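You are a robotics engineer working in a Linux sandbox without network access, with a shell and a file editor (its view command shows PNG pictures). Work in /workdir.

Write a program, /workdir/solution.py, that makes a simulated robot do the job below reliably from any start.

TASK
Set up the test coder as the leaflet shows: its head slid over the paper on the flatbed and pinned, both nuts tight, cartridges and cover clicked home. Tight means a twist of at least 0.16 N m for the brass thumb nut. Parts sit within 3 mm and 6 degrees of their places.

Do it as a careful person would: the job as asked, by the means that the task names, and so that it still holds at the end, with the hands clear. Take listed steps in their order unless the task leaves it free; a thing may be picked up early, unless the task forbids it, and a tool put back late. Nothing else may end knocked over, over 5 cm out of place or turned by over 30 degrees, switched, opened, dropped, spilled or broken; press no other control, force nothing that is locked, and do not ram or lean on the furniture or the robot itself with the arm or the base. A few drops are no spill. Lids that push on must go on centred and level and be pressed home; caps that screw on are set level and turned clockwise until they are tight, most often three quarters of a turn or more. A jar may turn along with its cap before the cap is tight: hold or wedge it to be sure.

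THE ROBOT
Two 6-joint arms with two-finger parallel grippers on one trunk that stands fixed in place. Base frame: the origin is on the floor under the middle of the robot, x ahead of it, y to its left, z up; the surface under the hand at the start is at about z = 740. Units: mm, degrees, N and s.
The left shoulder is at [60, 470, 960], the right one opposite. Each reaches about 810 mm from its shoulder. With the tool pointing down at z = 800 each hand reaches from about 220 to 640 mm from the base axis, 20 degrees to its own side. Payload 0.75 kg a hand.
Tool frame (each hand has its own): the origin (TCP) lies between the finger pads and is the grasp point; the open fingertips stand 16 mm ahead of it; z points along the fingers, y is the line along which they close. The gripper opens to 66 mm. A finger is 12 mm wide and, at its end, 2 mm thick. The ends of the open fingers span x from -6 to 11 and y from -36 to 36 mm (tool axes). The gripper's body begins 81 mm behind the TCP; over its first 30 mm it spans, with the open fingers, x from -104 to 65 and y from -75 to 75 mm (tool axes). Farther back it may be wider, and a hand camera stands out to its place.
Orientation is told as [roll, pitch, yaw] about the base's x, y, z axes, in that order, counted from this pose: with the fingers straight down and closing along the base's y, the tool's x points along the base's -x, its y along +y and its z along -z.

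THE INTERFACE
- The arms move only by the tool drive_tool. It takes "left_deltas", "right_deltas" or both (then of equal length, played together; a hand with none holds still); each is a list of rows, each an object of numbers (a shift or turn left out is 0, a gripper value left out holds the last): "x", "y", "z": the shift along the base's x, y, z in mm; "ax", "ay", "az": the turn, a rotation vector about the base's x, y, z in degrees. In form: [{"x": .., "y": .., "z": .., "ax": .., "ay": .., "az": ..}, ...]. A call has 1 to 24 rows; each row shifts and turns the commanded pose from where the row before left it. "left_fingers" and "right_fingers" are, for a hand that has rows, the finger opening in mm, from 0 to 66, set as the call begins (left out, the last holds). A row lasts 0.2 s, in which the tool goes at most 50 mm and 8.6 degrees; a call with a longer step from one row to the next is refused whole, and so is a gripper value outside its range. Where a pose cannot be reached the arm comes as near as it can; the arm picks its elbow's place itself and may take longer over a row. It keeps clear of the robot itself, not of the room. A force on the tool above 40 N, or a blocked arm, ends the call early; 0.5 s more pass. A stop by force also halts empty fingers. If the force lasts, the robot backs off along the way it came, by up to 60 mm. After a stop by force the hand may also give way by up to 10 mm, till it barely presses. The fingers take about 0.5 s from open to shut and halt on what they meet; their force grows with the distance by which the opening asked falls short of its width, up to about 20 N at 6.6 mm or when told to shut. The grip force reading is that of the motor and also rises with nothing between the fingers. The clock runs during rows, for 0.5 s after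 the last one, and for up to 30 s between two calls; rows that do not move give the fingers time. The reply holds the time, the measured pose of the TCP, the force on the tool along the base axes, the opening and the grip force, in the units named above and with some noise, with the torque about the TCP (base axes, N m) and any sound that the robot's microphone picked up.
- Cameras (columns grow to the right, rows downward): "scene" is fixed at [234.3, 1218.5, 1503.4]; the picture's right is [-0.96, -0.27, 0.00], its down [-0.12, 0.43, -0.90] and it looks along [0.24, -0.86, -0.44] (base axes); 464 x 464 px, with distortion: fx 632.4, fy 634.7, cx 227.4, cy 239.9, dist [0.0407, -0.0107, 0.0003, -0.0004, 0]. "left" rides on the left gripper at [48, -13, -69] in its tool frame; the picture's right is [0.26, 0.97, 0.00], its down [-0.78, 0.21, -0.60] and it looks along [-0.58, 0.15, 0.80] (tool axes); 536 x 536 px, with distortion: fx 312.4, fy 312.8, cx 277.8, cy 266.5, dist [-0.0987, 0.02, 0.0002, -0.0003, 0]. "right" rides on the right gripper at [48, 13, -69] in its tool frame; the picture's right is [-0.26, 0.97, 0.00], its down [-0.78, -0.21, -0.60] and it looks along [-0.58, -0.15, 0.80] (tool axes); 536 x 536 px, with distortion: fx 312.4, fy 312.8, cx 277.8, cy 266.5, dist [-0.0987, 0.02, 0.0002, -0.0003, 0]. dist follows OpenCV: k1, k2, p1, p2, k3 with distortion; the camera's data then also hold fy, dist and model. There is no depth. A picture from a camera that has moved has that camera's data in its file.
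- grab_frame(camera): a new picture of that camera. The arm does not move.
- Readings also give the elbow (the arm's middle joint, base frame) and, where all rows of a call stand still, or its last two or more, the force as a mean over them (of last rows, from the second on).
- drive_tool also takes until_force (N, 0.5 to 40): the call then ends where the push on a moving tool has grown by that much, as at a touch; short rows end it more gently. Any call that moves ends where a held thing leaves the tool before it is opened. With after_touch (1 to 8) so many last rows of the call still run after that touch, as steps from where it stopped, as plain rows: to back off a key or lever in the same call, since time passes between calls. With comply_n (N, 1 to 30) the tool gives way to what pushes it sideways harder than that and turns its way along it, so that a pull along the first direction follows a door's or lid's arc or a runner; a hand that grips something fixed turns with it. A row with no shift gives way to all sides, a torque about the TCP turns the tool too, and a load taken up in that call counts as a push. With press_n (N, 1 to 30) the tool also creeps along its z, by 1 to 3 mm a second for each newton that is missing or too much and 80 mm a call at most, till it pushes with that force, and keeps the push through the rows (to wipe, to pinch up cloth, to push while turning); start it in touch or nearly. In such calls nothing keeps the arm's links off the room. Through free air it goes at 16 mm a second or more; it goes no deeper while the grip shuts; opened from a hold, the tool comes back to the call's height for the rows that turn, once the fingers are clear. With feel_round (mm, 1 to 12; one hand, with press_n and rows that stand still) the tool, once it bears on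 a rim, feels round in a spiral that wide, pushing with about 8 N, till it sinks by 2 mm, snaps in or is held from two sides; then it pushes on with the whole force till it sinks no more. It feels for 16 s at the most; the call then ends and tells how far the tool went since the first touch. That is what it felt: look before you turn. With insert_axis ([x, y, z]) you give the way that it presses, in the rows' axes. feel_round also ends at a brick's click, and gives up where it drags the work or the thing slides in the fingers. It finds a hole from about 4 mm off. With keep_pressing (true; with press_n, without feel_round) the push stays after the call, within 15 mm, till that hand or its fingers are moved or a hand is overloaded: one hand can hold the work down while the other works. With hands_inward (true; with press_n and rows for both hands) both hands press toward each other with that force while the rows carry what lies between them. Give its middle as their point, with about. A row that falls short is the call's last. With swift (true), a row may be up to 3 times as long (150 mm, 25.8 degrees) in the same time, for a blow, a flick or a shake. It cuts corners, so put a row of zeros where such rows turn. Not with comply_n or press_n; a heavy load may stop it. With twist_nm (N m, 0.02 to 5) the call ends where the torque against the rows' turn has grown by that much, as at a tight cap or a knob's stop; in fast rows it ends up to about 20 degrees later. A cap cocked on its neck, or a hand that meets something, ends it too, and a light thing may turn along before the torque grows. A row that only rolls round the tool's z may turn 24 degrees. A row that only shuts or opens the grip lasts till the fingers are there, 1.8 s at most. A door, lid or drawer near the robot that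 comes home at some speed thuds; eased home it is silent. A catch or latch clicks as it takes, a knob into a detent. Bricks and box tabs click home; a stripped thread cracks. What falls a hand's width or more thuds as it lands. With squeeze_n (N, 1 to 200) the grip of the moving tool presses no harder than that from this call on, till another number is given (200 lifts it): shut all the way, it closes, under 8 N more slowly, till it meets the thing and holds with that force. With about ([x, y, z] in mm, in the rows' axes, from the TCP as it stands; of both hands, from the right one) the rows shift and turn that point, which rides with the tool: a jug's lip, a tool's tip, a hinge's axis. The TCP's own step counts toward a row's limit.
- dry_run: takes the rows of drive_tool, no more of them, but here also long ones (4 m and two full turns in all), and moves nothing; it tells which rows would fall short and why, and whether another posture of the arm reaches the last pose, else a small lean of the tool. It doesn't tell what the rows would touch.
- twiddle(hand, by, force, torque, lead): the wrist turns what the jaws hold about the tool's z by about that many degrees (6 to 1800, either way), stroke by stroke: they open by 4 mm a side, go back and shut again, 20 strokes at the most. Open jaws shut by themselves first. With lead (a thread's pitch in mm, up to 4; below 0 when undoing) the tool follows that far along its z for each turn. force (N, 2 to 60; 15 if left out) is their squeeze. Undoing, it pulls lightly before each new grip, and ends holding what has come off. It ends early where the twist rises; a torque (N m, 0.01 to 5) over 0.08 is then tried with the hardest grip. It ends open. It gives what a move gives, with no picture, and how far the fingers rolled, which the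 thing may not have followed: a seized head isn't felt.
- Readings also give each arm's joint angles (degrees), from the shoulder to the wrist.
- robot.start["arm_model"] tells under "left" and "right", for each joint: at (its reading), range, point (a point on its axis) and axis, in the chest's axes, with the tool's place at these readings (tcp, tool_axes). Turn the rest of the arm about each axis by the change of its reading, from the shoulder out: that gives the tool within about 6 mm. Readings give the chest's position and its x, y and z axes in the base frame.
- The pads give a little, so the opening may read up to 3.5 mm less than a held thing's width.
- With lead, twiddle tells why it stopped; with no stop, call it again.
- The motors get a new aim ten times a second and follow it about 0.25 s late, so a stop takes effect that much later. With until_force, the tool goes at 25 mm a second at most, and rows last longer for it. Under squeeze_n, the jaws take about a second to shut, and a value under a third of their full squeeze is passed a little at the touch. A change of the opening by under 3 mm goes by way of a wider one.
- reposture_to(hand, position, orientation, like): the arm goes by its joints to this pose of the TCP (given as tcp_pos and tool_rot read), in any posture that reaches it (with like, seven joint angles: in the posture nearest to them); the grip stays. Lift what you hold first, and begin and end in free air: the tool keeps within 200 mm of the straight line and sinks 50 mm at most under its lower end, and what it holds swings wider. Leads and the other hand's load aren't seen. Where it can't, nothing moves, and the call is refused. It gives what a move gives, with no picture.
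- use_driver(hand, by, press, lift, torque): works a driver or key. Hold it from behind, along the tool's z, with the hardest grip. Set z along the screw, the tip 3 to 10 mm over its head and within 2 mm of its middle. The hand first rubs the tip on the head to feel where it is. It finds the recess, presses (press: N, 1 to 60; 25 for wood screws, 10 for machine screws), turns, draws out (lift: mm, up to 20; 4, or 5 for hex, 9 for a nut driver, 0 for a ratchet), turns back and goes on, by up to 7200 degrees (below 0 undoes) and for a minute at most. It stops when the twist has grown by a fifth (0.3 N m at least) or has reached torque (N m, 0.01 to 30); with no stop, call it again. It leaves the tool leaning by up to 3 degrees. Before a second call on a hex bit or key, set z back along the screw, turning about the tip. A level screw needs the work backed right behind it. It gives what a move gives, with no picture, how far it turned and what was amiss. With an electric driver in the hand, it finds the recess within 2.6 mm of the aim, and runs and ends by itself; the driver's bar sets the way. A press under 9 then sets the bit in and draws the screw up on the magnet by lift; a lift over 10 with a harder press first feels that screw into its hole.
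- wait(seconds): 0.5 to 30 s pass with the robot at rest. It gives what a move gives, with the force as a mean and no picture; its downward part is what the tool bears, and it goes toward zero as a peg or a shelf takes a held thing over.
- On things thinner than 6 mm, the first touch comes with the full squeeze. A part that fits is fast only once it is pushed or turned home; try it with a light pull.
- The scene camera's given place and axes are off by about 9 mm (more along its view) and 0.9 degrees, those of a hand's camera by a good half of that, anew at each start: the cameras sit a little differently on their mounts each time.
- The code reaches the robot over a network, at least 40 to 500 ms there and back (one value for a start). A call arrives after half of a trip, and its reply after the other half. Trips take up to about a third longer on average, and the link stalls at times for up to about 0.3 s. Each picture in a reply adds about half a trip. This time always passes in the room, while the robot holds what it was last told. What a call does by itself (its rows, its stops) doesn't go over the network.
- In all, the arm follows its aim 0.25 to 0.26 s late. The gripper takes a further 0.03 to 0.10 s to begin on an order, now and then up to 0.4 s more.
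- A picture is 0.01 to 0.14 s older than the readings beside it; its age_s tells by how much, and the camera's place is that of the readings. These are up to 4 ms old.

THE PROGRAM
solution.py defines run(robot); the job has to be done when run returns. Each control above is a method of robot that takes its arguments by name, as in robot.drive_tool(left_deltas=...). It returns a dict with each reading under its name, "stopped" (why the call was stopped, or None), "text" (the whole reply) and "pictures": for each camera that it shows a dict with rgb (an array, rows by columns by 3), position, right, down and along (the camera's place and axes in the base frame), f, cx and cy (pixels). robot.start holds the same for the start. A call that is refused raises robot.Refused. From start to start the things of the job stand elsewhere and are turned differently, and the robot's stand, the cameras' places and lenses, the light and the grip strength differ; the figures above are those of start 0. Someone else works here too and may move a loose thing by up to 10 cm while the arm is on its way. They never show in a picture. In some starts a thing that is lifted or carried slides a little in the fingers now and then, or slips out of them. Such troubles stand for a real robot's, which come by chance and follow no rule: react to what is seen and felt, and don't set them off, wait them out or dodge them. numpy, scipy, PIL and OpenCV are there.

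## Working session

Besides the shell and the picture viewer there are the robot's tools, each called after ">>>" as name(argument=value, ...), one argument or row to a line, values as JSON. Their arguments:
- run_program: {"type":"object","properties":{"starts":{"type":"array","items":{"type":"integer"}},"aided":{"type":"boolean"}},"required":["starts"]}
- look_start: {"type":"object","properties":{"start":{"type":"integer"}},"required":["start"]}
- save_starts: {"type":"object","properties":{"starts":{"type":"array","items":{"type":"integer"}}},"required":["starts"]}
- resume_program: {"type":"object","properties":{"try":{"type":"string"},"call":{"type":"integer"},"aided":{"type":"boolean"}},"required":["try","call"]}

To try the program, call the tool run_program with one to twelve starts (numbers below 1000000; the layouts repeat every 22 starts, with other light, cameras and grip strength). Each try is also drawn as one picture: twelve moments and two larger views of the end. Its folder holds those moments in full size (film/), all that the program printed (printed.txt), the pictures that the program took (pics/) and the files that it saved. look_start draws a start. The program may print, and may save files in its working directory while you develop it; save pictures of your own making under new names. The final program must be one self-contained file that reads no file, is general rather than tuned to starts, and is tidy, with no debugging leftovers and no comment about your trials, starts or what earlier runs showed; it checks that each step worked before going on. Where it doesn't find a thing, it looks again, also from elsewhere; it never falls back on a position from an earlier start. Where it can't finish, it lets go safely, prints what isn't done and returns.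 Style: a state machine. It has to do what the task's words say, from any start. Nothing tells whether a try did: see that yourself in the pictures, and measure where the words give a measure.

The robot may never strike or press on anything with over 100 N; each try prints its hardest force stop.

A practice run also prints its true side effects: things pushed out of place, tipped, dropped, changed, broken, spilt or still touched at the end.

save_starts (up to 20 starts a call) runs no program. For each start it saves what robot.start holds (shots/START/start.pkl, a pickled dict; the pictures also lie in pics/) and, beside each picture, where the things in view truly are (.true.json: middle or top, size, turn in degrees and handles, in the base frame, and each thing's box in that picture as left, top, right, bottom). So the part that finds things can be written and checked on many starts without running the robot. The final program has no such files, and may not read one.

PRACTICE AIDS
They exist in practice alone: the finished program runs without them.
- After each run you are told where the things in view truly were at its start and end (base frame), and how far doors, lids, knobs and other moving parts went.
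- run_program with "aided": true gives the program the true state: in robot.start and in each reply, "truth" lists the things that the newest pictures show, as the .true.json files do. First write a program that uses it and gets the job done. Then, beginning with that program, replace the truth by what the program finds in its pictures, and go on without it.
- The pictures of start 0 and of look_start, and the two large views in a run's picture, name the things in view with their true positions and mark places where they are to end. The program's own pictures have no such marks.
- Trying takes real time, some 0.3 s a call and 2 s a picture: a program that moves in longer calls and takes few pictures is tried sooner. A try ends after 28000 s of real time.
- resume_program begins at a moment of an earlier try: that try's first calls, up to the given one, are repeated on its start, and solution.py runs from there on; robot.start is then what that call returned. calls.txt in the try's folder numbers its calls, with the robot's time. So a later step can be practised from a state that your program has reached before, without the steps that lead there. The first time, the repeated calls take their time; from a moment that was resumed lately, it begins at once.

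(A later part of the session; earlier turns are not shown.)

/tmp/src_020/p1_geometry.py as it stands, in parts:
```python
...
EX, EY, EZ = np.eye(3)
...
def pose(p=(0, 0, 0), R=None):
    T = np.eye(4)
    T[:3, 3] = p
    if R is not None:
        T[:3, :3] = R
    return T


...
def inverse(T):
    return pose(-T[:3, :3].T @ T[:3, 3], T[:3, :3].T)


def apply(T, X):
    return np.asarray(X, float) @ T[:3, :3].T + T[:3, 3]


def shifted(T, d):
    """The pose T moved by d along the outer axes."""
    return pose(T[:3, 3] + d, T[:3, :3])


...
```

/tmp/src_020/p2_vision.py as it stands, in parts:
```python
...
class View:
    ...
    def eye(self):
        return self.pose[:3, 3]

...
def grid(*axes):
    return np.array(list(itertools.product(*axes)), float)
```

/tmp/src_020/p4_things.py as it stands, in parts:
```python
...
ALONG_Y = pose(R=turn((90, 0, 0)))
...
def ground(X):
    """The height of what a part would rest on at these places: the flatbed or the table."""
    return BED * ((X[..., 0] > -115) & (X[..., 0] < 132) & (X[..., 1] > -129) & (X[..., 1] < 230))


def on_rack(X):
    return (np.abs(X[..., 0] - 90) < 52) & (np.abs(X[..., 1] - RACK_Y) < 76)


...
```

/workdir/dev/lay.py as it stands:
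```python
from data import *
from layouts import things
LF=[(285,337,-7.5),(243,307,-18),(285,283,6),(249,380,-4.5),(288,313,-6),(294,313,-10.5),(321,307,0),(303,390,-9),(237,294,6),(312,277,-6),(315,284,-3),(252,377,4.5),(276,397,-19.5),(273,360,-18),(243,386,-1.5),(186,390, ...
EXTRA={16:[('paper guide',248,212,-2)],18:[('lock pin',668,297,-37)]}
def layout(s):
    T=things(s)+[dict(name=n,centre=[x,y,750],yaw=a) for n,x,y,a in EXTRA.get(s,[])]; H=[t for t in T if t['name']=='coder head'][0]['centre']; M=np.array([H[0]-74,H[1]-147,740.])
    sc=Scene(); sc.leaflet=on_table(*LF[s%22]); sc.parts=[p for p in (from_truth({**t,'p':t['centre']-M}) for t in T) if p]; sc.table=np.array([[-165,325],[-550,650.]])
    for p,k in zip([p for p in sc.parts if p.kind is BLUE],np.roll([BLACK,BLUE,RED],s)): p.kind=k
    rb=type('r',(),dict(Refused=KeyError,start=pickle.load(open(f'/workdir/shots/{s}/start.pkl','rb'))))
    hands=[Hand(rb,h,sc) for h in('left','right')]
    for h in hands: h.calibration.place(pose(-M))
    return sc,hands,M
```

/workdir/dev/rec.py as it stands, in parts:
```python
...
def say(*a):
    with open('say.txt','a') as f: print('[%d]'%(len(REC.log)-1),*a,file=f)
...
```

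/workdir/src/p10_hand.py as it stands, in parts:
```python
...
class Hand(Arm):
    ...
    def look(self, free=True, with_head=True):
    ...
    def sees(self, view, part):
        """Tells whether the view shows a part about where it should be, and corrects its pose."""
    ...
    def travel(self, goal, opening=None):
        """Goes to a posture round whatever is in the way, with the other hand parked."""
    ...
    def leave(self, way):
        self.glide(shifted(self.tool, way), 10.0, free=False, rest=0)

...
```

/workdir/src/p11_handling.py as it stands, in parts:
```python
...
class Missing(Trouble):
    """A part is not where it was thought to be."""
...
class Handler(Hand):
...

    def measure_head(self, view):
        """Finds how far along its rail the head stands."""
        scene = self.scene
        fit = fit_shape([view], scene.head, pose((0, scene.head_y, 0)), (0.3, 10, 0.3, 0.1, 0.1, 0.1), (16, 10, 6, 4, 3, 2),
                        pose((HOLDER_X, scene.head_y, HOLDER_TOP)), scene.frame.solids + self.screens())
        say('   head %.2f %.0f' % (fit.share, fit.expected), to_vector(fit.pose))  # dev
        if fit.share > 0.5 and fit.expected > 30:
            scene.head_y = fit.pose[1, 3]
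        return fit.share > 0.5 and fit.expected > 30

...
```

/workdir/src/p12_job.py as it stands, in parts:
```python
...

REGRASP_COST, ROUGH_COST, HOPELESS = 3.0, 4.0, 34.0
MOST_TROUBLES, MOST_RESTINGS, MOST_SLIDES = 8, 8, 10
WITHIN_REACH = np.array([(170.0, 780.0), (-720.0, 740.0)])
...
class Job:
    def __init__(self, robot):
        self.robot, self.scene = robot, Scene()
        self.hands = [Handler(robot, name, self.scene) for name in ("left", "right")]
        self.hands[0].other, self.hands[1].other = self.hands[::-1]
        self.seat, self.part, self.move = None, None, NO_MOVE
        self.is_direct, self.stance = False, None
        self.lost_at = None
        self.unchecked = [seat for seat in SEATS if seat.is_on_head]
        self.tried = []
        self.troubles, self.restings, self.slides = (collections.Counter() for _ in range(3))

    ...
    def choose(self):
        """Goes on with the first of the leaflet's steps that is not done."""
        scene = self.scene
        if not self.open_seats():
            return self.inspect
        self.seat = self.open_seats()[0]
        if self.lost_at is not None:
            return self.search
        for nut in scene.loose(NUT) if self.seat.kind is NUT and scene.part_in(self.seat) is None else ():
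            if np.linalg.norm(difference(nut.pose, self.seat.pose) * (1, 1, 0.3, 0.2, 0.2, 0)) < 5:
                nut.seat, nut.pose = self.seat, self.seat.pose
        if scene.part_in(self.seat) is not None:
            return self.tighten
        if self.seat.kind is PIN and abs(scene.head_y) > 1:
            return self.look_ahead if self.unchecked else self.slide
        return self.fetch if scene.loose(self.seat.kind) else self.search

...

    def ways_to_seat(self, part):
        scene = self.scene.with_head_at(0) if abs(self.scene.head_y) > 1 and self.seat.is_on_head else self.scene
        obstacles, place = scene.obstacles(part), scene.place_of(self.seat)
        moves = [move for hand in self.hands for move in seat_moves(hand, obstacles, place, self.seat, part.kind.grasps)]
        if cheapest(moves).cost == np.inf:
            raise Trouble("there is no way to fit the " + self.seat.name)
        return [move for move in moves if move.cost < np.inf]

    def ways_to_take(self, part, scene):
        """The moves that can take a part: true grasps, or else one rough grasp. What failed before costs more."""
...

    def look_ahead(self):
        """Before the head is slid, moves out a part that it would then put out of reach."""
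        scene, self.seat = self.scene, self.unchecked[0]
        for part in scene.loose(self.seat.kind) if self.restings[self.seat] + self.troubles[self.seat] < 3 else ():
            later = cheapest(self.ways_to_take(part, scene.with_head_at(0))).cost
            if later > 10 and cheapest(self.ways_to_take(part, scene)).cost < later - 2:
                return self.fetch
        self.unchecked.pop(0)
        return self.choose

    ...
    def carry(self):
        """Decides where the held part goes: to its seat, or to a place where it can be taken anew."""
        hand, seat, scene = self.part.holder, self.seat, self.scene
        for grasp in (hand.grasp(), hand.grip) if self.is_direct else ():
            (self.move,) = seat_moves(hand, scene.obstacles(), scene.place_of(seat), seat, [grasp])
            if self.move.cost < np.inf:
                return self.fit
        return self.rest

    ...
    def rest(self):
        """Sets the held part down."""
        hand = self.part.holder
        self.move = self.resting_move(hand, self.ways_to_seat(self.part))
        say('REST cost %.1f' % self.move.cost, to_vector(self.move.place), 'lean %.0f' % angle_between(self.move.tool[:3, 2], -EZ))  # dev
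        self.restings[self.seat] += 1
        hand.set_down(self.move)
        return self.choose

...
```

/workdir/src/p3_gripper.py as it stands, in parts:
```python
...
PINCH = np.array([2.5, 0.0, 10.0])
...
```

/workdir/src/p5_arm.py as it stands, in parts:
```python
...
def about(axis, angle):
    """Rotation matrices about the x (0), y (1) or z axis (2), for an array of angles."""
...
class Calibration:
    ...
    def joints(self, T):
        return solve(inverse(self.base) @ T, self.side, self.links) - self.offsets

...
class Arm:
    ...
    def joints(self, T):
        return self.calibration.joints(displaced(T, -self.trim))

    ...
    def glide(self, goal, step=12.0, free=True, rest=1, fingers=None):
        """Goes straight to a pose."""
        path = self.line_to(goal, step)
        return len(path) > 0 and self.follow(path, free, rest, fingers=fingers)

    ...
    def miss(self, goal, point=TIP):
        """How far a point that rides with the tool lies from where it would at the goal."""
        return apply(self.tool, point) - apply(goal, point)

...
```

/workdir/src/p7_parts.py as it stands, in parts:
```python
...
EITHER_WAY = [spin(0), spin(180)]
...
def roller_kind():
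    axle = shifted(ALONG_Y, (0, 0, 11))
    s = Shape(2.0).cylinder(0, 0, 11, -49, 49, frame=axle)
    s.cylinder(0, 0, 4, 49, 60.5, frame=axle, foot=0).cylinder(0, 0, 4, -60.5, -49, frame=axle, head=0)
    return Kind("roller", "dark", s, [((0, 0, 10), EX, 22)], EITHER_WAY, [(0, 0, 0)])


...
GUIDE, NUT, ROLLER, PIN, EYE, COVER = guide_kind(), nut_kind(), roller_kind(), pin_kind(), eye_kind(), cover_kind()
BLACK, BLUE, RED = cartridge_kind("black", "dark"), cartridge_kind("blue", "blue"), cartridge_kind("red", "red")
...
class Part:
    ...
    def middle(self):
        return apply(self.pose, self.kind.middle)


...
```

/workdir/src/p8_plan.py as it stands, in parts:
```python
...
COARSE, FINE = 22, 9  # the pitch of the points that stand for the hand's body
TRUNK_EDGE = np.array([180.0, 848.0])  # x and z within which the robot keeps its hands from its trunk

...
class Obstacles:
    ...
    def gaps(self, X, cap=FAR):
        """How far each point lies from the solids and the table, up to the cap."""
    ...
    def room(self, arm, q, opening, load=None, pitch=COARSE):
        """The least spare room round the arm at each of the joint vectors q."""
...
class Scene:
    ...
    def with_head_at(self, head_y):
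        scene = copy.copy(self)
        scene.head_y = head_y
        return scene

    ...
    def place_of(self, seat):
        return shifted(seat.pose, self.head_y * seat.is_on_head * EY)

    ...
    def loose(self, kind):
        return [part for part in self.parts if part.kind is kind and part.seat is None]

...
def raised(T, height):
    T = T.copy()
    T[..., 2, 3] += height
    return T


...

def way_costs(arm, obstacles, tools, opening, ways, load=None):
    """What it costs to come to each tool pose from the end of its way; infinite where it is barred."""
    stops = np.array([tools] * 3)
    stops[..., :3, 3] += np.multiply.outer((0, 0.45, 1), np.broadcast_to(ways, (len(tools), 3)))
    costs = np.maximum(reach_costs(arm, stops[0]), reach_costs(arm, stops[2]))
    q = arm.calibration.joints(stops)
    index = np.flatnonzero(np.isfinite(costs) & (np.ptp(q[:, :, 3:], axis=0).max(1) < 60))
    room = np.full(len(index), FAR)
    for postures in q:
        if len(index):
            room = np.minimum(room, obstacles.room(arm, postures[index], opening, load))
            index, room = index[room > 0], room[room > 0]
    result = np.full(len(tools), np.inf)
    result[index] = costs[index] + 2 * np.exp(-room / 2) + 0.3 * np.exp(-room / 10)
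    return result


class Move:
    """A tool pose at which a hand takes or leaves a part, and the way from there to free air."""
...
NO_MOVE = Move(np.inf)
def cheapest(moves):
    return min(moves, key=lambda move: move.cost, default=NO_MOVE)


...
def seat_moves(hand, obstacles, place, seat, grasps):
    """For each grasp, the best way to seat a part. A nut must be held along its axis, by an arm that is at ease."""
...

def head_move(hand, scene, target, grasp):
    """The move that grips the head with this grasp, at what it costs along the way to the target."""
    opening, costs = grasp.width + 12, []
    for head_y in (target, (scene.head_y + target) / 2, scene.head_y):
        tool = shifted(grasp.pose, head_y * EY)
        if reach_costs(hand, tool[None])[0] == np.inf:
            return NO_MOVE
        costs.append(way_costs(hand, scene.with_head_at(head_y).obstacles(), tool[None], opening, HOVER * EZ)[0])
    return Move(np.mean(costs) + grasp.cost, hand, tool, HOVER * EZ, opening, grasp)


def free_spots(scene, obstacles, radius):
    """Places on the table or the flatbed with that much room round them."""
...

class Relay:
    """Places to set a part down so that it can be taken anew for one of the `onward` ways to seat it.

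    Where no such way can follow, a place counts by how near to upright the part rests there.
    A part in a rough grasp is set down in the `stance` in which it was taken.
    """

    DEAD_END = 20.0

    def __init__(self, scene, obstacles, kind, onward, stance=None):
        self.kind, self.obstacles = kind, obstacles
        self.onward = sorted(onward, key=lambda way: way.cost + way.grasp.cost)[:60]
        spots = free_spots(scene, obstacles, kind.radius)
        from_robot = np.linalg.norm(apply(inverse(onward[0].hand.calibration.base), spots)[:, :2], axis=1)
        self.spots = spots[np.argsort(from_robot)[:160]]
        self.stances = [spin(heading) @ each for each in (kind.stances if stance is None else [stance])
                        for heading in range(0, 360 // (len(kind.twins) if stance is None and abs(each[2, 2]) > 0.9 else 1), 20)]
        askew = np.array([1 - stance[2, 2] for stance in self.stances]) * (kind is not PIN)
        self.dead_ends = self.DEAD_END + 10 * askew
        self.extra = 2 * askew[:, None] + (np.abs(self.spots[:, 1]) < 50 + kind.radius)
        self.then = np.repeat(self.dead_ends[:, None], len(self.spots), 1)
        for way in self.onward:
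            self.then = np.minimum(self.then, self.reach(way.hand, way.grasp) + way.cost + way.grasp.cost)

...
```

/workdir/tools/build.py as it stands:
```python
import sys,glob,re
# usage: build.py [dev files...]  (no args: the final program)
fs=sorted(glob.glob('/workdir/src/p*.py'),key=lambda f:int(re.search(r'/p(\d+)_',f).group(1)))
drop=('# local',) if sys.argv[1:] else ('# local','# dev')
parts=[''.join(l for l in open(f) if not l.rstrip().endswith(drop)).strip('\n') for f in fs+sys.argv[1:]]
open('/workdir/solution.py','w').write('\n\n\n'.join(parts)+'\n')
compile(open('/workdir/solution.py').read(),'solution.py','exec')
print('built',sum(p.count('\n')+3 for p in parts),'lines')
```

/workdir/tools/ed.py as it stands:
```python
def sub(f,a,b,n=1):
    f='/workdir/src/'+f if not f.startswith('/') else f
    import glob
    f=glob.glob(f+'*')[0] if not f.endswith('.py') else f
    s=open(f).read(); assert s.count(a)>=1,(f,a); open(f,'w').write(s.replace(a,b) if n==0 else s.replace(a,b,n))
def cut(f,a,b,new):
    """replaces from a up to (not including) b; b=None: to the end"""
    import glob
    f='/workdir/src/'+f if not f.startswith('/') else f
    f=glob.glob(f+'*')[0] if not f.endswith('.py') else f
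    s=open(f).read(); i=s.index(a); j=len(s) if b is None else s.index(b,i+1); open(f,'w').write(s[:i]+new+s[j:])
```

```bash
cd /workdir; cp -r src /tmp/src_before_rake; mkdir -p bak; cp -r src bak/src_026; PYTHONPATH=tools python3 - <<'E'
from ed import *
sub('p7_','''[((0, 0, 10), EX, 22)], EITHER_WAY''','''[((0, 0, 10), EX, 22), ((0, 47, 10), EX, 22, 3)], EITHER_WAY''')
sub('p8_','''def way_costs(arm, obstacles, tools, opening, ways, load=None):''','''def way_costs(arm, obstacles, tools, opening, ways, load=None, pitch=COARSE):''')
sub('p8_','''obstacles.room(arm, postures[index], opening, load))''','''obstacles.room(arm, postures[index], opening, load, pitch))''')
sub('p8_','''TRUNK_EDGE =''','''RAKE_TIP = np.array([0, -60.5, 11])  # in the roller's frame
RAKE_GAP, RAKE_STROKE, RAKE_STROKES, RAKE_HOVER = 7.0, 22.0, 4, 68.0
TRUNK_EDGE =''')
sub('p8_','''def head_move(''','''def behind(part, way, turns):
    """The poses of the upright roller, turned like this, just before it pushes a part along the way."""
    back = ((part.middle - apply(part.pose, part.kind.points)) @ way).max() + RAKE_TIP[2] + RAKE_GAP
    places = np.tile(np.eye(4), (len(turns), 1, 1))
    places[:, :3, :3], places[:, :3, 3] = turns, part.middle * (1, 1, 0) - back * way + 6 * EZ - turns @ RAKE_TIP
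    return places


def rake_moves(hand, scene, part, grasps):
    """For each grasp, the best way to draw a part along the rail toward the hand's side with the roller."""
    way, length = -hand.side * EY, RAKE_GAP + RAKE_STROKES * RAKE_STROKE
    obstacles, angles = scene.obstacles(part), grid((0, 2.5, 5), np.arange(-15, 16, 5), np.arange(0, 360, 5))
    swept = apply(part.pose, part.kind.skin) + np.multiply.outer(np.linspace(0, length, 6), way)[:, None]
    is_free = obstacles.gaps(swept + 8 * EZ).min() > 3
    places = behind(part, way, about(0, hand.side * angles[:, 0]) @ about(1, angles[:, 1]) @ about(2, angles[:, 2])
                    @ ALONG_Y[:3, :3])
    moves = [NO_MOVE] * len(grasps)
    for k, grasp in enumerate(grasps):
        if is_free and np.linalg.norm(apply(grasp.pose, PINCH) - RAKE_TIP) > 95 and -0.9 < grasp.pose[1, 2] < -0.5:
            tools, load = places @ grasp.pose, apply(inverse(grasp.pose), ROLLER.skin)
            costs = np.max([way_costs(hand, obstacles, tools, grasp.width, each, load, FINE)
                            for each in (length * way, RAKE_HOVER * EZ)], 0) + np.square(angles[:, 0] / 6)
            best = costs.argmin()
            moves[k] = Move(costs[best], hand, tools[best], way, grasp.width, grasp, places[best])
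    return moves


def head_move(''')
sub('p8_','''class Relay:''','''def lies_clear(obstacles, kind, stances, spots):
    """For each stance and spot, whether the part would lie on one level there, clear of everything."""
    X = np.array([np.maximum(apply(stance, kind.skin), (-np.inf, -np.inf, 12)) for stance in stances])[:, None] + spots[:, None]
    return ((ground(X) == spots[:, 2:]) & ~on_rack(X) & (obstacles.gaps(X, 12) > 9)).all(2)


class Relay:''')
sub('p8_','''        spots = free_spots(scene, obstacles, kind.radius)
''','''        spots = free_spots(scene, obstacles, 32 if kind is ROLLER else kind.radius)
''')
sub('p8_','''        self.then = np.repeat(''','''        if kind is ROLLER:
            self.extra[~lies_clear(obstacles, kind, self.stances, self.spots)] = np.inf
        self.then = np.repeat(''')

sub('p11_','''    def measure_head(self, view):''','''    def rake(self, part, move):
        """Draws a part along with the upright roller, in strokes that are each aimed anew at its middle."""
        def holding(shift):
            return shifted(behind(part, move.way, move.place[None, :3, :3])[0], shift) @ inverse(self.part.pose)

        self.travel(self.joints(holding(RAKE_HOVER * EZ)))
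        is_seen = self.sees(self.look(), part)
        self.glide(holding(RAKE_HOVER * EZ), 5.0)
        self.glide(holding(15 * EZ), 8.0)
        for _ in range(RAKE_STROKES):
            self.glide(holding(0), 3.0)
            say('  RAKE at', self.miss(holding(0), apply(self.part.pose, RAKE_TIP)), self.force)  # dev
            start = holding(RAKE_GAP * move.way)
            self.glide(holding((RAKE_GAP + RAKE_STROKE) * move.way), 3.0)
            way = self.miss(start, apply(self.part.pose, RAKE_TIP))
            say('  RAKED', way, self.force)  # dev
            part.pose = shifted(part.pose, max(0, way @ move.way) * move.way)
            is_seen = self.sees(self.look(), part)
        self.glide(holding(0), 3.0)
        self.leave(RAKE_HOVER * EZ)
        if not is_seen:
            raise Missing(part, part.middle)

    def measure_head(self, view):''')

sub('p12_','''REGRASP_COST, ROUGH_COST, HOPELESS = 3.0, 4.0, 34.0
MOST_TROUBLES, MOST_RESTINGS, MOST_SLIDES = 8, 8, 10''','''REGRASP_COST, ROUGH_COST, STRANDED, HOPELESS = 3.0, 4.0, 12.0, 34.0
MOST_TROUBLES, MOST_RESTINGS, MOST_SLIDES, MOST_RAKINGS = 8, 8, 10, 3''')
sub('p12_','''        self.lost_at = None
        self.unchecked''','''        self.lost_at = None
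        self.stranded, self.rakings_left = None, MOST_RAKINGS
        self.unchecked''')
sub('p12_','''        if self.seat.kind is PIN and abs(scene.head_y) > 1:
            return self.look_ahead''','''        if self.seat.kind is ROLLER and self.rakings_left and self.stranded is None:
            return self.size_up
        if self.seat.kind is PIN and abs(scene.head_y) > 1:
            return self.look_ahead''')
sub('p12_','''    def ways_to_seat(self, part):
        scene = self.scene.with_head_at(0) if abs(self.scene.head_y) > 1 and self.seat.is_on_head else self.scene
        obstacles, place = scene.obstacles(part), scene.place_of(self.seat)
        moves = [move for hand in self.hands for move in seat_moves(hand, obstacles, place, self.seat, part.kind.grasps)]
''','''    def moves_onward(self, hand, part, grasps):
        """For each grasp, the move that seats a part; or the move that rakes with it, while another lies stranded."""
        scene = self.scene.with_head_at(0) if abs(self.scene.head_y) > 1 and self.seat.is_on_head else self.scene
        if self.stranded is not None:
            return rake_moves(hand, scene, self.stranded, grasps)
        return seat_moves(hand, scene.obstacles(part), scene.place_of(self.seat), self.seat, grasps)

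    def ways_to_seat(self, part):
        moves = [move for hand in self.hands for move in self.moves_onward(hand, part, part.kind.grasps)]
''')
sub('p12_','''    def look_ahead(self):''','''    def size_up(self):
        """While the roller is still loose, looks for a part that no hand can take but the roller can rake in."""
        def is_stranded(part):
            return (all(cheapest(self.ways_to_take(part, each)).cost > STRANDED for each in (scene.with_head_at(0), scene))
                    and any(cheapest(rake_moves(hand, scene, part, ROLLER.grasps)).cost < np.inf for hand in self.hands))

        scene = self.scene
        parts = [part for kind in (BLACK, BLUE, RED, COVER, EYE) for part in scene.loose(kind)]
        self.stranded = next(filter(is_stranded, parts), None)
        self.rakings_left = 0 if self.stranded is None else self.rakings_left - 1
        say('STRANDED', self.stranded and (self.stranded.kind.name, self.stranded.middle))  # dev
        return self.choose

    def rake(self):
        """Draws the stranded part into reach with the held roller."""
        part, self.stranded, self.is_direct = self.stranded, None, False
        say('RAKE cost %.1f' % self.move.cost, 'q', self.move.hand.joints(self.move.tool), 'axle', self.move.place[:3, 1] * 100)  # dev
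        self.move.hand.rake(part, self.move)
        return self.rest

    def look_ahead(self):''')
sub('p12_','''        hand, seat, scene = self.part.holder, self.seat, self.scene
        for grasp in (hand.grasp(), hand.grip) if self.is_direct else ():
            (self.move,) = seat_moves(hand, scene.obstacles(), scene.place_of(seat), seat, [grasp])
            if self.move.cost < np.inf:
                return self.fit
''','''        hand = self.part.holder
        for grasp in (hand.grasp(), hand.grip) if self.is_direct else ():
            (self.move,) = self.moves_onward(hand, self.part, [grasp])
            if self.move.cost < np.inf:
                return self.fit if self.stranded is None else self.rake
''')
E
cat tools/t_plan.py; grep -n "LEAFLET" src/*.py | head -4
```

```text
# runs the planner through a whole job with ideal hands
import sys; sys.path.insert(0,'/workdir/dev')
from lay import *
import p12_job,p11_handling
p12_job.time=time
def line_up(s,part,move):
    s.travel(s.joints(shifted(move.tool,move.way)),move.opening); return move.tool
def pick(s,part,move,goal):
    s.part,s.width,s.grip,part.holder=part,move.grasp.width,move.grasp,s; part.pose=inverse(move.grasp.pose); s.opening=s.width
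def set_down(s,move):
    s.travel(s.joints(s.over(move.place,30))); p=s.part; s.part=None; p.pose,p.holder=move.place,None; s.q=s.joints(raised(move.tool,45))
def fit(s,seat,place):
    T=s.over(place,seat.lead+15); s.travel(s.joints(T)); p=s.part; s.part=None; p.pose,p.holder,p.seat,p.needs_turning=place,None,seat,False; s.q=s.joints(raised(T,45-seat.lead-15))
def slide(s,move,target):
    s.travel(s.joints(shifted(move.tool,move.way)),move.opening); s.q=s.joints(shifted(move.tool,move.way+(target-s.scene.head_y)*EY)); s.scene.head_y=target
def swing(s,stops,speed=1,fingers=None):
    s.q=stops[-1]; s.opening=fingers or s.opening; return True
def search(s): print('   missing',s.seat.name); p=Part(s.seat.kind,s.seat.pose); p.seat=s.seat; p.needs_turning=False; s.scene.parts.append(p); return s.choose
nop=lambda *a,**k:None
Handler.line_up,Handler.pick,Handler.set_down,Handler.fit,Handler.slide_head,Handler.swing=line_up,pick,set_down,fit,slide,swing
Handler.withdraw=Handler.check_seated=Handler.set_fingers=Handler.look=Handler.measure_head=nop
Job.search=search; Job.inspect=Job.finish
V='-v' in sys.argv
def short(*a):
    if V and a[0]!='STATE': print(*a)
    elif a[0]=='FETCH': print(' |',a[1].split()[0 if 'cart' in a[1] else -1][:3],a[2][0].upper(),a[3].split()[-1]+('~' if a[4]=='rough' else ''),end='')
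    elif a[0]=='FIT': print(' fit',a[2][5:],end='')
    elif a[0]=='SLIDE': print(' | slide',a[1][0].upper(),a[2][5:],a[6],end='')
    elif a[0]=='TROUBLE': print(' !!',a[1],end='')
p12_job.say=short
if __name__=='__main__':
  for s in [int(a) for a in sys.argv[1:] if a!='-v']:
    sc,hands,M=layout(s); t=time.time(); job=Job(hands[0].robot); job.scene=sc; sc.is_found=True
    for h in job.hands: h.scene=sc; h.calibration.place(pose(-M))
    job.survey=job.choose; print(s,M[:2],end=''); job.run(); print(' t=%.0f'%(time.time()-t),flush=True)
src/p6_sight.py:58:LEAFLET_PRINT = np.array([[int(c) for c in row] for row in (
src/p6_sight.py:61:LEAFLET_SLOPE = np.array([0.5, 0, 0.866])
src/p6_sight.py:62:LEAFLET = Shape().hull([(x, y, z) for y in (-212, 212) for x, z in ((-2, 0), (151, 267), (195, 0), (160, 267))])
src/p6_sight.py:68:    points = np.outer(squares[:, 0], LEAFLET_SLOPE) + np.outer(squares[:, 1], EY)
```

```bash
cd /workdir; PYTHONPATH=tools python3 - <<'E'
from ed import *
sub('p12_','''        if self.seat.kind is ROLLER and self.rakings_left and self.stranded is None:
            return self.size_up
''','''        if self.restings[self.seat] + self.troubles[self.seat] >= MOST_RESTINGS - 2:
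            self.stranded = None
        elif self.seat.kind is ROLLER and self.rakings_left and self.stranded is None:
            return self.size_up
''')
s=open('tools/t_plan.py').read()
s=s.replace("def swing(","""def rake(s,part,move):
    s.travel(s.joints(raised(move.tool,RAKE_HOVER))); part.pose=shifted(part.pose,88*move.way); s.q=s.joints(shifted(move.tool,80*move.way+RAKE_HOVER*EZ))
Handler.rake=rake
def swing(""").replace("    elif a[0]=='TROUBLE'","    elif a[0].startswith('RAKE'): print(' RAKE',a[0][5:],end='')\n    elif a[0]=='TROUBLE'")
open('tools/t_plan.py','w').write(s)
E
cd tools; timeout 570 python3 t_plan.py -v 4 2>&1 | cut -c1-220
```

```text
4 [ 450. -100.]FETCH paper guide right cost 1.7 1.0 direct width 22 lean 0 [-125. -168.    8.] 
FIT paper guide cost 0.7 lean 0 q [  51.    53.1   58.5    0.    68.4 -129. ]
FETCH paper guide right cost 1.7 1.0 direct width 22 lean 0 [ -41. -225.    8.] 
FIT paper guide cost 0.7 lean 0 q [41.1 37.4 89.4  0.  53.2 41.1]
FETCH thumb nut right cost 0.7 0.4 direct width 26 lean 0 [ -68.  -432.     8.6] 
FIT thumb nut cost 0.3 lean 0 q [51.9 49.8 61.2  0.  69.  51.9]
FETCH thumb nut right cost 0.7 0.4 direct width 26 lean 0 [ -59.  -283.     8.6] 
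FIT thumb nut cost 0.3 lean 0 q [  42.9   32.9   93.6    0.    53.4 -137.1]
STRANDED ('red cartridge', array([191., 119.,  30.]))
FETCH roller right cost 14.9 0.2 staged width 22 lean 8 [  61.5 -250.2   20. ] 
REST cost 13.6 [-56.  131.   22.9   0.    0.  120. ] lean 8
FETCH roller left cost 12.8 5.7 direct width 22 lean 38 [-56.  131.   33.9] 
RAKE cost 7.1 q [  40.9   66.3   31.7  -14.6   32.9 -152.4] axle [ 8.7  8.7 99.2]
REST cost 4.3 [-56.  131.   22.9   0.    0.  120. ] lean 38
STRANDED None
FETCH roller right cost 1.5 0.8 direct width 22 lean 8 [-56.  131.   33.9] 
FIT roller cost 0.8 lean 8 q [ 49.2  34.6  95.4   7.   44.5 134.5]
SLIDE left cost 1.6 to 0.0 width 29 lean 30
FETCH lock pin right cost 7.9 2.1 direct width 20 lean 23 [ 192.  -264.     9.9] 
FIT lock pin cost 5.9 lean 68 q [ 26.3  39.1  94.  115.6  34.7  45.4]
FETCH black cartridge left cost 4.0 0.0 staged width 40 lean 0 [-72. 345.  30.] 
REST cost 1.0 [-76.7 136.3  22.9   0.    0.  120. ] lean 0
FETCH black cartridge right cost 1.0 0.1 direct width 40 lean 8 [-76.7 136.3  52.9] 
FIT black cartridge cost 0.9 lean 8 q [ 40.6  50.5  54.5   6.   70.1 128.8]
FETCH blue cartridge left cost 4.0 0.0 staged width 40 lean 0 [ 48. 428.  30.] 
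REST cost 1.0 [-76.7 136.3  22.9   0.    0.  120. ] lean 0
FETCH blue cartridge right cost 1.0 0.1 direct width 40 lean 8 [-76.7 136.3  52.9] 
FIT blue cartridge cost 0.9 lean 8 q [ 38.7  46.8  61.8   6.4  66.9 126.4]
FETCH red cartridge left cost 13.2 3.2 rough width 20.0 lean 26 [191. 207.  30.] [ 1.8 17.4 19.3 -2.2  1.  22.4 -0.   0.1]
REST cost 1.8 [-76.7 136.3  22.9   0.    0.  112. ] lean 26
FETCH red cartridge right cost 1.0 0.1 direct width 40 lean 8 [-76.7 136.3  52.9] 
FIT red cartridge cost 0.9 lean 8 q [ 36.7  43.6  67.9   6.7  64.2 124. ]
FETCH cover left cost 4.0 0.2 staged width 49 lean 8 [ 92.  301.   25.1] 
REST cost 0.9 [-62.  151.   22.9   0.    0.  -60. ] lean 8
FETCH cover right cost 0.8 0.3 direct width 49 lean 15 [-62. 151.  48.] 
FIT cover cost 0.4 lean 15 q [ 36.9  43.2  67.   13.7  61.3 -58.8]
FETCH photo eye right cost 6.0 0.4 staged width 24 lean 15 [ 245.  -338.    24.5] 
REST cost 2.6 [-87.9 125.1  22.9   0.    0.    0. ] lean 15
FETCH photo eye left cost 2.4 1.0 direct width 24 lean 30 [-87.9 125.1  47.4] 
FIT photo eye cost 1.3 lean 30 q [ 45.9  55.7  50.1  18.8  49.  141.7]
The coder is set up.
 t=184
```

```bash
cd /workdir; python3 tools/build.py dev/rec.py
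```

```text
built 2763 lines
```

>>> run_program(
  starts=[4,26,48,70],
  aided=true,
)

```text
start 4: the program ran to its end; ended at 1319 s after 618 calls; force stops 0; side effects: none; picture: runs/027_start4/film.png
truly, at the start (base frame, mm): paper guide middle [325.0, -268.0, 748.0], turned 82.0 degrees; paper guide middle [409.0, -325.0, 748.0], turned 59.0 degrees; hold-down roller middle [512.0, -350.0, 760.0], turned -90.0 degrees; lock pin middle [642.0, -364.0, 750.0], turned -85.0 degrees; photo eye middle [695.0, -438.0, 764.0], turned 158.0 degrees; brass thumb nut middle [382.0, -532.0, 748.0], turned 44.0 degrees; brass thumb nut middle [391.0, -383.0, 748.0], turned 36.0 degrees; print cartridge middle [641.0, 19.0, 770.0], turned 82.0 degrees; print cartridge middle [378.0, 245.0, 770.0], turned 151.0 degrees; print cartridge middle [498.0, 328.0, 770.0], turned -130.0 degrees; head cover middle [542.0, 201.0, 765.0], turned -9.0 degrees; coder head middle [524.0, 47.0, 807.0], slid to 0.0 (shut 0.0, open 215.0)
truly, at the end (base frame, mm): paper guide middle [412.0, -39.0, 770.0], turned 90.0 degrees; paper guide middle [410.0, -161.0, 770.0], turned 89.0 degrees; hold-down roller middle [353.0, -100.0, 773.0], turned -90.0 degrees; lock pin middle [564.0, -100.0, 858.0], turned 61.0 degrees; photo eye middle [485.0, -43.0, 806.0], turned -111.0 degrees; brass thumb nut middle [395.0, -161.0, 786.0], turned 9.0 degrees; brass thumb nut middle [395.0, -39.0, 786.0], turned -132.0 degrees; head cover middle [484.0, -100.0, 833.0], turned 90.0 degrees
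truly, parts that move: coder head slides from 0 (shut) to 215 (open) mm: 0 at the start, 0 to 145.4 on the way, 145.2 at the end
The coder is set up.
calls 619 pics 133 real 1808 cpu 259

start 26: the program ran to its end; ended at 1607 s after 702 calls; force stops 0; side effects: none; picture: runs/027_start26/film.png
truly, at the start (base frame, mm): paper guide middle [325.0, -268.0, 748.0], turned 82.0 degrees; paper guide middle [409.0, -324.0, 748.0], turned 59.0 degrees; hold-down roller middle [512.0, -350.0, 760.0], turned -90.0 degrees; lock pin middle [642.0, -364.0, 750.0], turned -85.0 degrees; photo eye middle [695.0, -437.0, 764.0], turned 158.0 degrees; brass thumb nut middle [382.0, -532.0, 748.0], turned 44.0 degrees; brass thumb nut middle [391.0, -382.0, 748.0], turned 36.0 degrees; print cartridge middle [641.0, 19.0, 770.0], turned 82.0 degrees; print cartridge middle [378.0, 245.0, 770.0], turned 151.0 degrees; print cartridge middle [498.0, 328.0, 770.0], turned -130.0 degrees; head cover middle [542.0, 201.0, 765.0], turned -9.0 degrees; coder head middle [524.0, 47.0, 807.0], slid to 0.0 (shut 0.0, open 215.0)
truly, at the end (base frame, mm): paper guide middle [411.0, -39.0, 770.0], turned 90.0 degrees; paper guide middle [411.0, -160.0, 770.0], turned 90.0 degrees; hold-down roller middle [353.0, -100.0, 773.0], turned 90.0 degrees; lock pin middle [564.0, -100.0, 858.0], turned 124.0 degrees; photo eye middle [484.0, -43.0, 806.0], turned -95.0 degrees; brass thumb nut middle [395.0, -161.0, 786.0], turned -34.0 degrees; brass thumb nut middle [395.0, -39.0, 786.0], turned -70.0 degrees; head cover middle [484.0, -100.0, 833.0], turned 90.0 degrees
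truly, parts that move: coder head slides from 0 (shut) to 215 (open) mm: 0 at the start, 0 to 145.4 on the way, 145 at the end
The coder is set up.
calls 703 pics 153 real 2131 cpu 268

start 48: the program ran to its end; ended at 1451 s after 650 calls; force stops 0; side effects: none; picture: runs/027_start48/film.png
truly, at the start (base frame, mm): paper guide middle [325.0, -268.0, 748.0], turned 82.0 degrees; paper guide middle [409.0, -325.0, 748.0], turned 59.0 degrees; hold-down roller middle [512.0, -350.0, 760.0], turned -90.0 degrees; lock pin middle [642.0, -364.0, 750.0], turned -85.0 degrees; photo eye middle [695.0, -438.0, 764.0], turned 158.0 degrees; brass thumb nut middle [382.0, -532.0, 748.0], turned 44.0 degrees; brass thumb nut middle [391.0, -383.0, 748.0], turned 36.0 degrees; print cartridge middle [641.0, 19.0, 770.0], turned 82.0 degrees; print cartridge middle [378.0, 245.0, 770.0], turned 151.0 degrees; print cartridge middle [498.0, 328.0, 770.0], turned -130.0 degrees; head cover middle [542.0, 201.0, 765.0], turned -9.0 degrees; coder head middle [524.0, 47.0, 807.0], slid to 0.0 (shut 0.0, open 215.0)
truly, at the end (base frame, mm): paper guide middle [411.0, -38.0, 770.0], turned 90.0 degrees; paper guide middle [410.0, -161.0, 770.0], turned -90.0 degrees; hold-down roller middle [353.0, -100.0, 773.0], turned -90.0 degrees; lock pin middle [565.0, -100.0, 858.0], turned 148.0 degrees; photo eye middle [484.0, -42.0, 806.0], turned -82.0 degrees; brass thumb nut middle [395.0, -39.0, 786.0], turned -50.0 degrees; brass thumb nut middle [395.0, -161.0, 786.0], turned -138.0 degrees; head cover middle [484.0, -100.0, 833.0], turned 90.0 degrees
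truly, parts that move: coder head slides from 0 (shut) to 215 (open) mm: 0 at the start, 0 to 150.6 on the way, 144.8 at the end
The coder is set up.
calls 651 pics 143 real 1940 cpu 278

start 70: the program ran to its end; ended at 1594 s after 693 calls; force stops 0; side effects: none; picture: runs/027_start70/film.png
truly, at the start (base frame, mm): paper guide middle [325.0, -268.0, 748.0], turned 82.0 degrees; paper guide middle [409.0, -325.0, 748.0], turned 59.0 degrees; hold-down roller middle [512.0, -350.0, 760.0], turned -90.0 degrees; lock pin middle [642.0, -364.0, 750.0], turned -85.0 degrees; photo eye middle [695.0, -438.0, 764.0], turned 158.0 degrees; brass thumb nut middle [382.0, -532.0, 748.0], turned 44.0 degrees; brass thumb nut middle [391.0, -383.0, 748.0], turned 36.0 degrees; print cartridge middle [641.0, 19.0, 770.0], turned 82.0 degrees; print cartridge middle [378.0, 245.0, 770.0], turned 151.0 degrees; print cartridge middle [498.0, 328.0, 770.0], turned -130.0 degrees; head cover middle [542.0, 201.0, 765.0], turned -9.0 degrees; coder head middle [524.0, 47.0, 807.0], slid to 0.0 (shut 0.0, open 215.0)
truly, at the end (base frame, mm): paper guide middle [412.0, -160.0, 770.0], turned 90.0 degrees; paper guide middle [412.0, -38.0, 770.0], turned 90.0 degrees; hold-down roller middle [354.0, -100.0, 773.0], turned 90.0 degrees; lock pin middle [564.0, -101.0, 858.0], turned 149.0 degrees; photo eye middle [484.0, -43.0, 806.0], turned 98.0 degrees; brass thumb nut middle [395.0, -39.0, 786.0], turned -44.0 degrees; brass thumb nut middle [395.0, -161.0, 786.0], turned -108.0 degrees; head cover middle [484.0, -100.0, 833.0], turned 90.0 degrees
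truly, parts that move: coder head slides from 0 (shut) to 215 (open) mm: 0 at the start, 0 to 145.2 on the way, 145.2 at the end
The coder is set up.
calls 694 pics 152 real 2099 cpu 314
```

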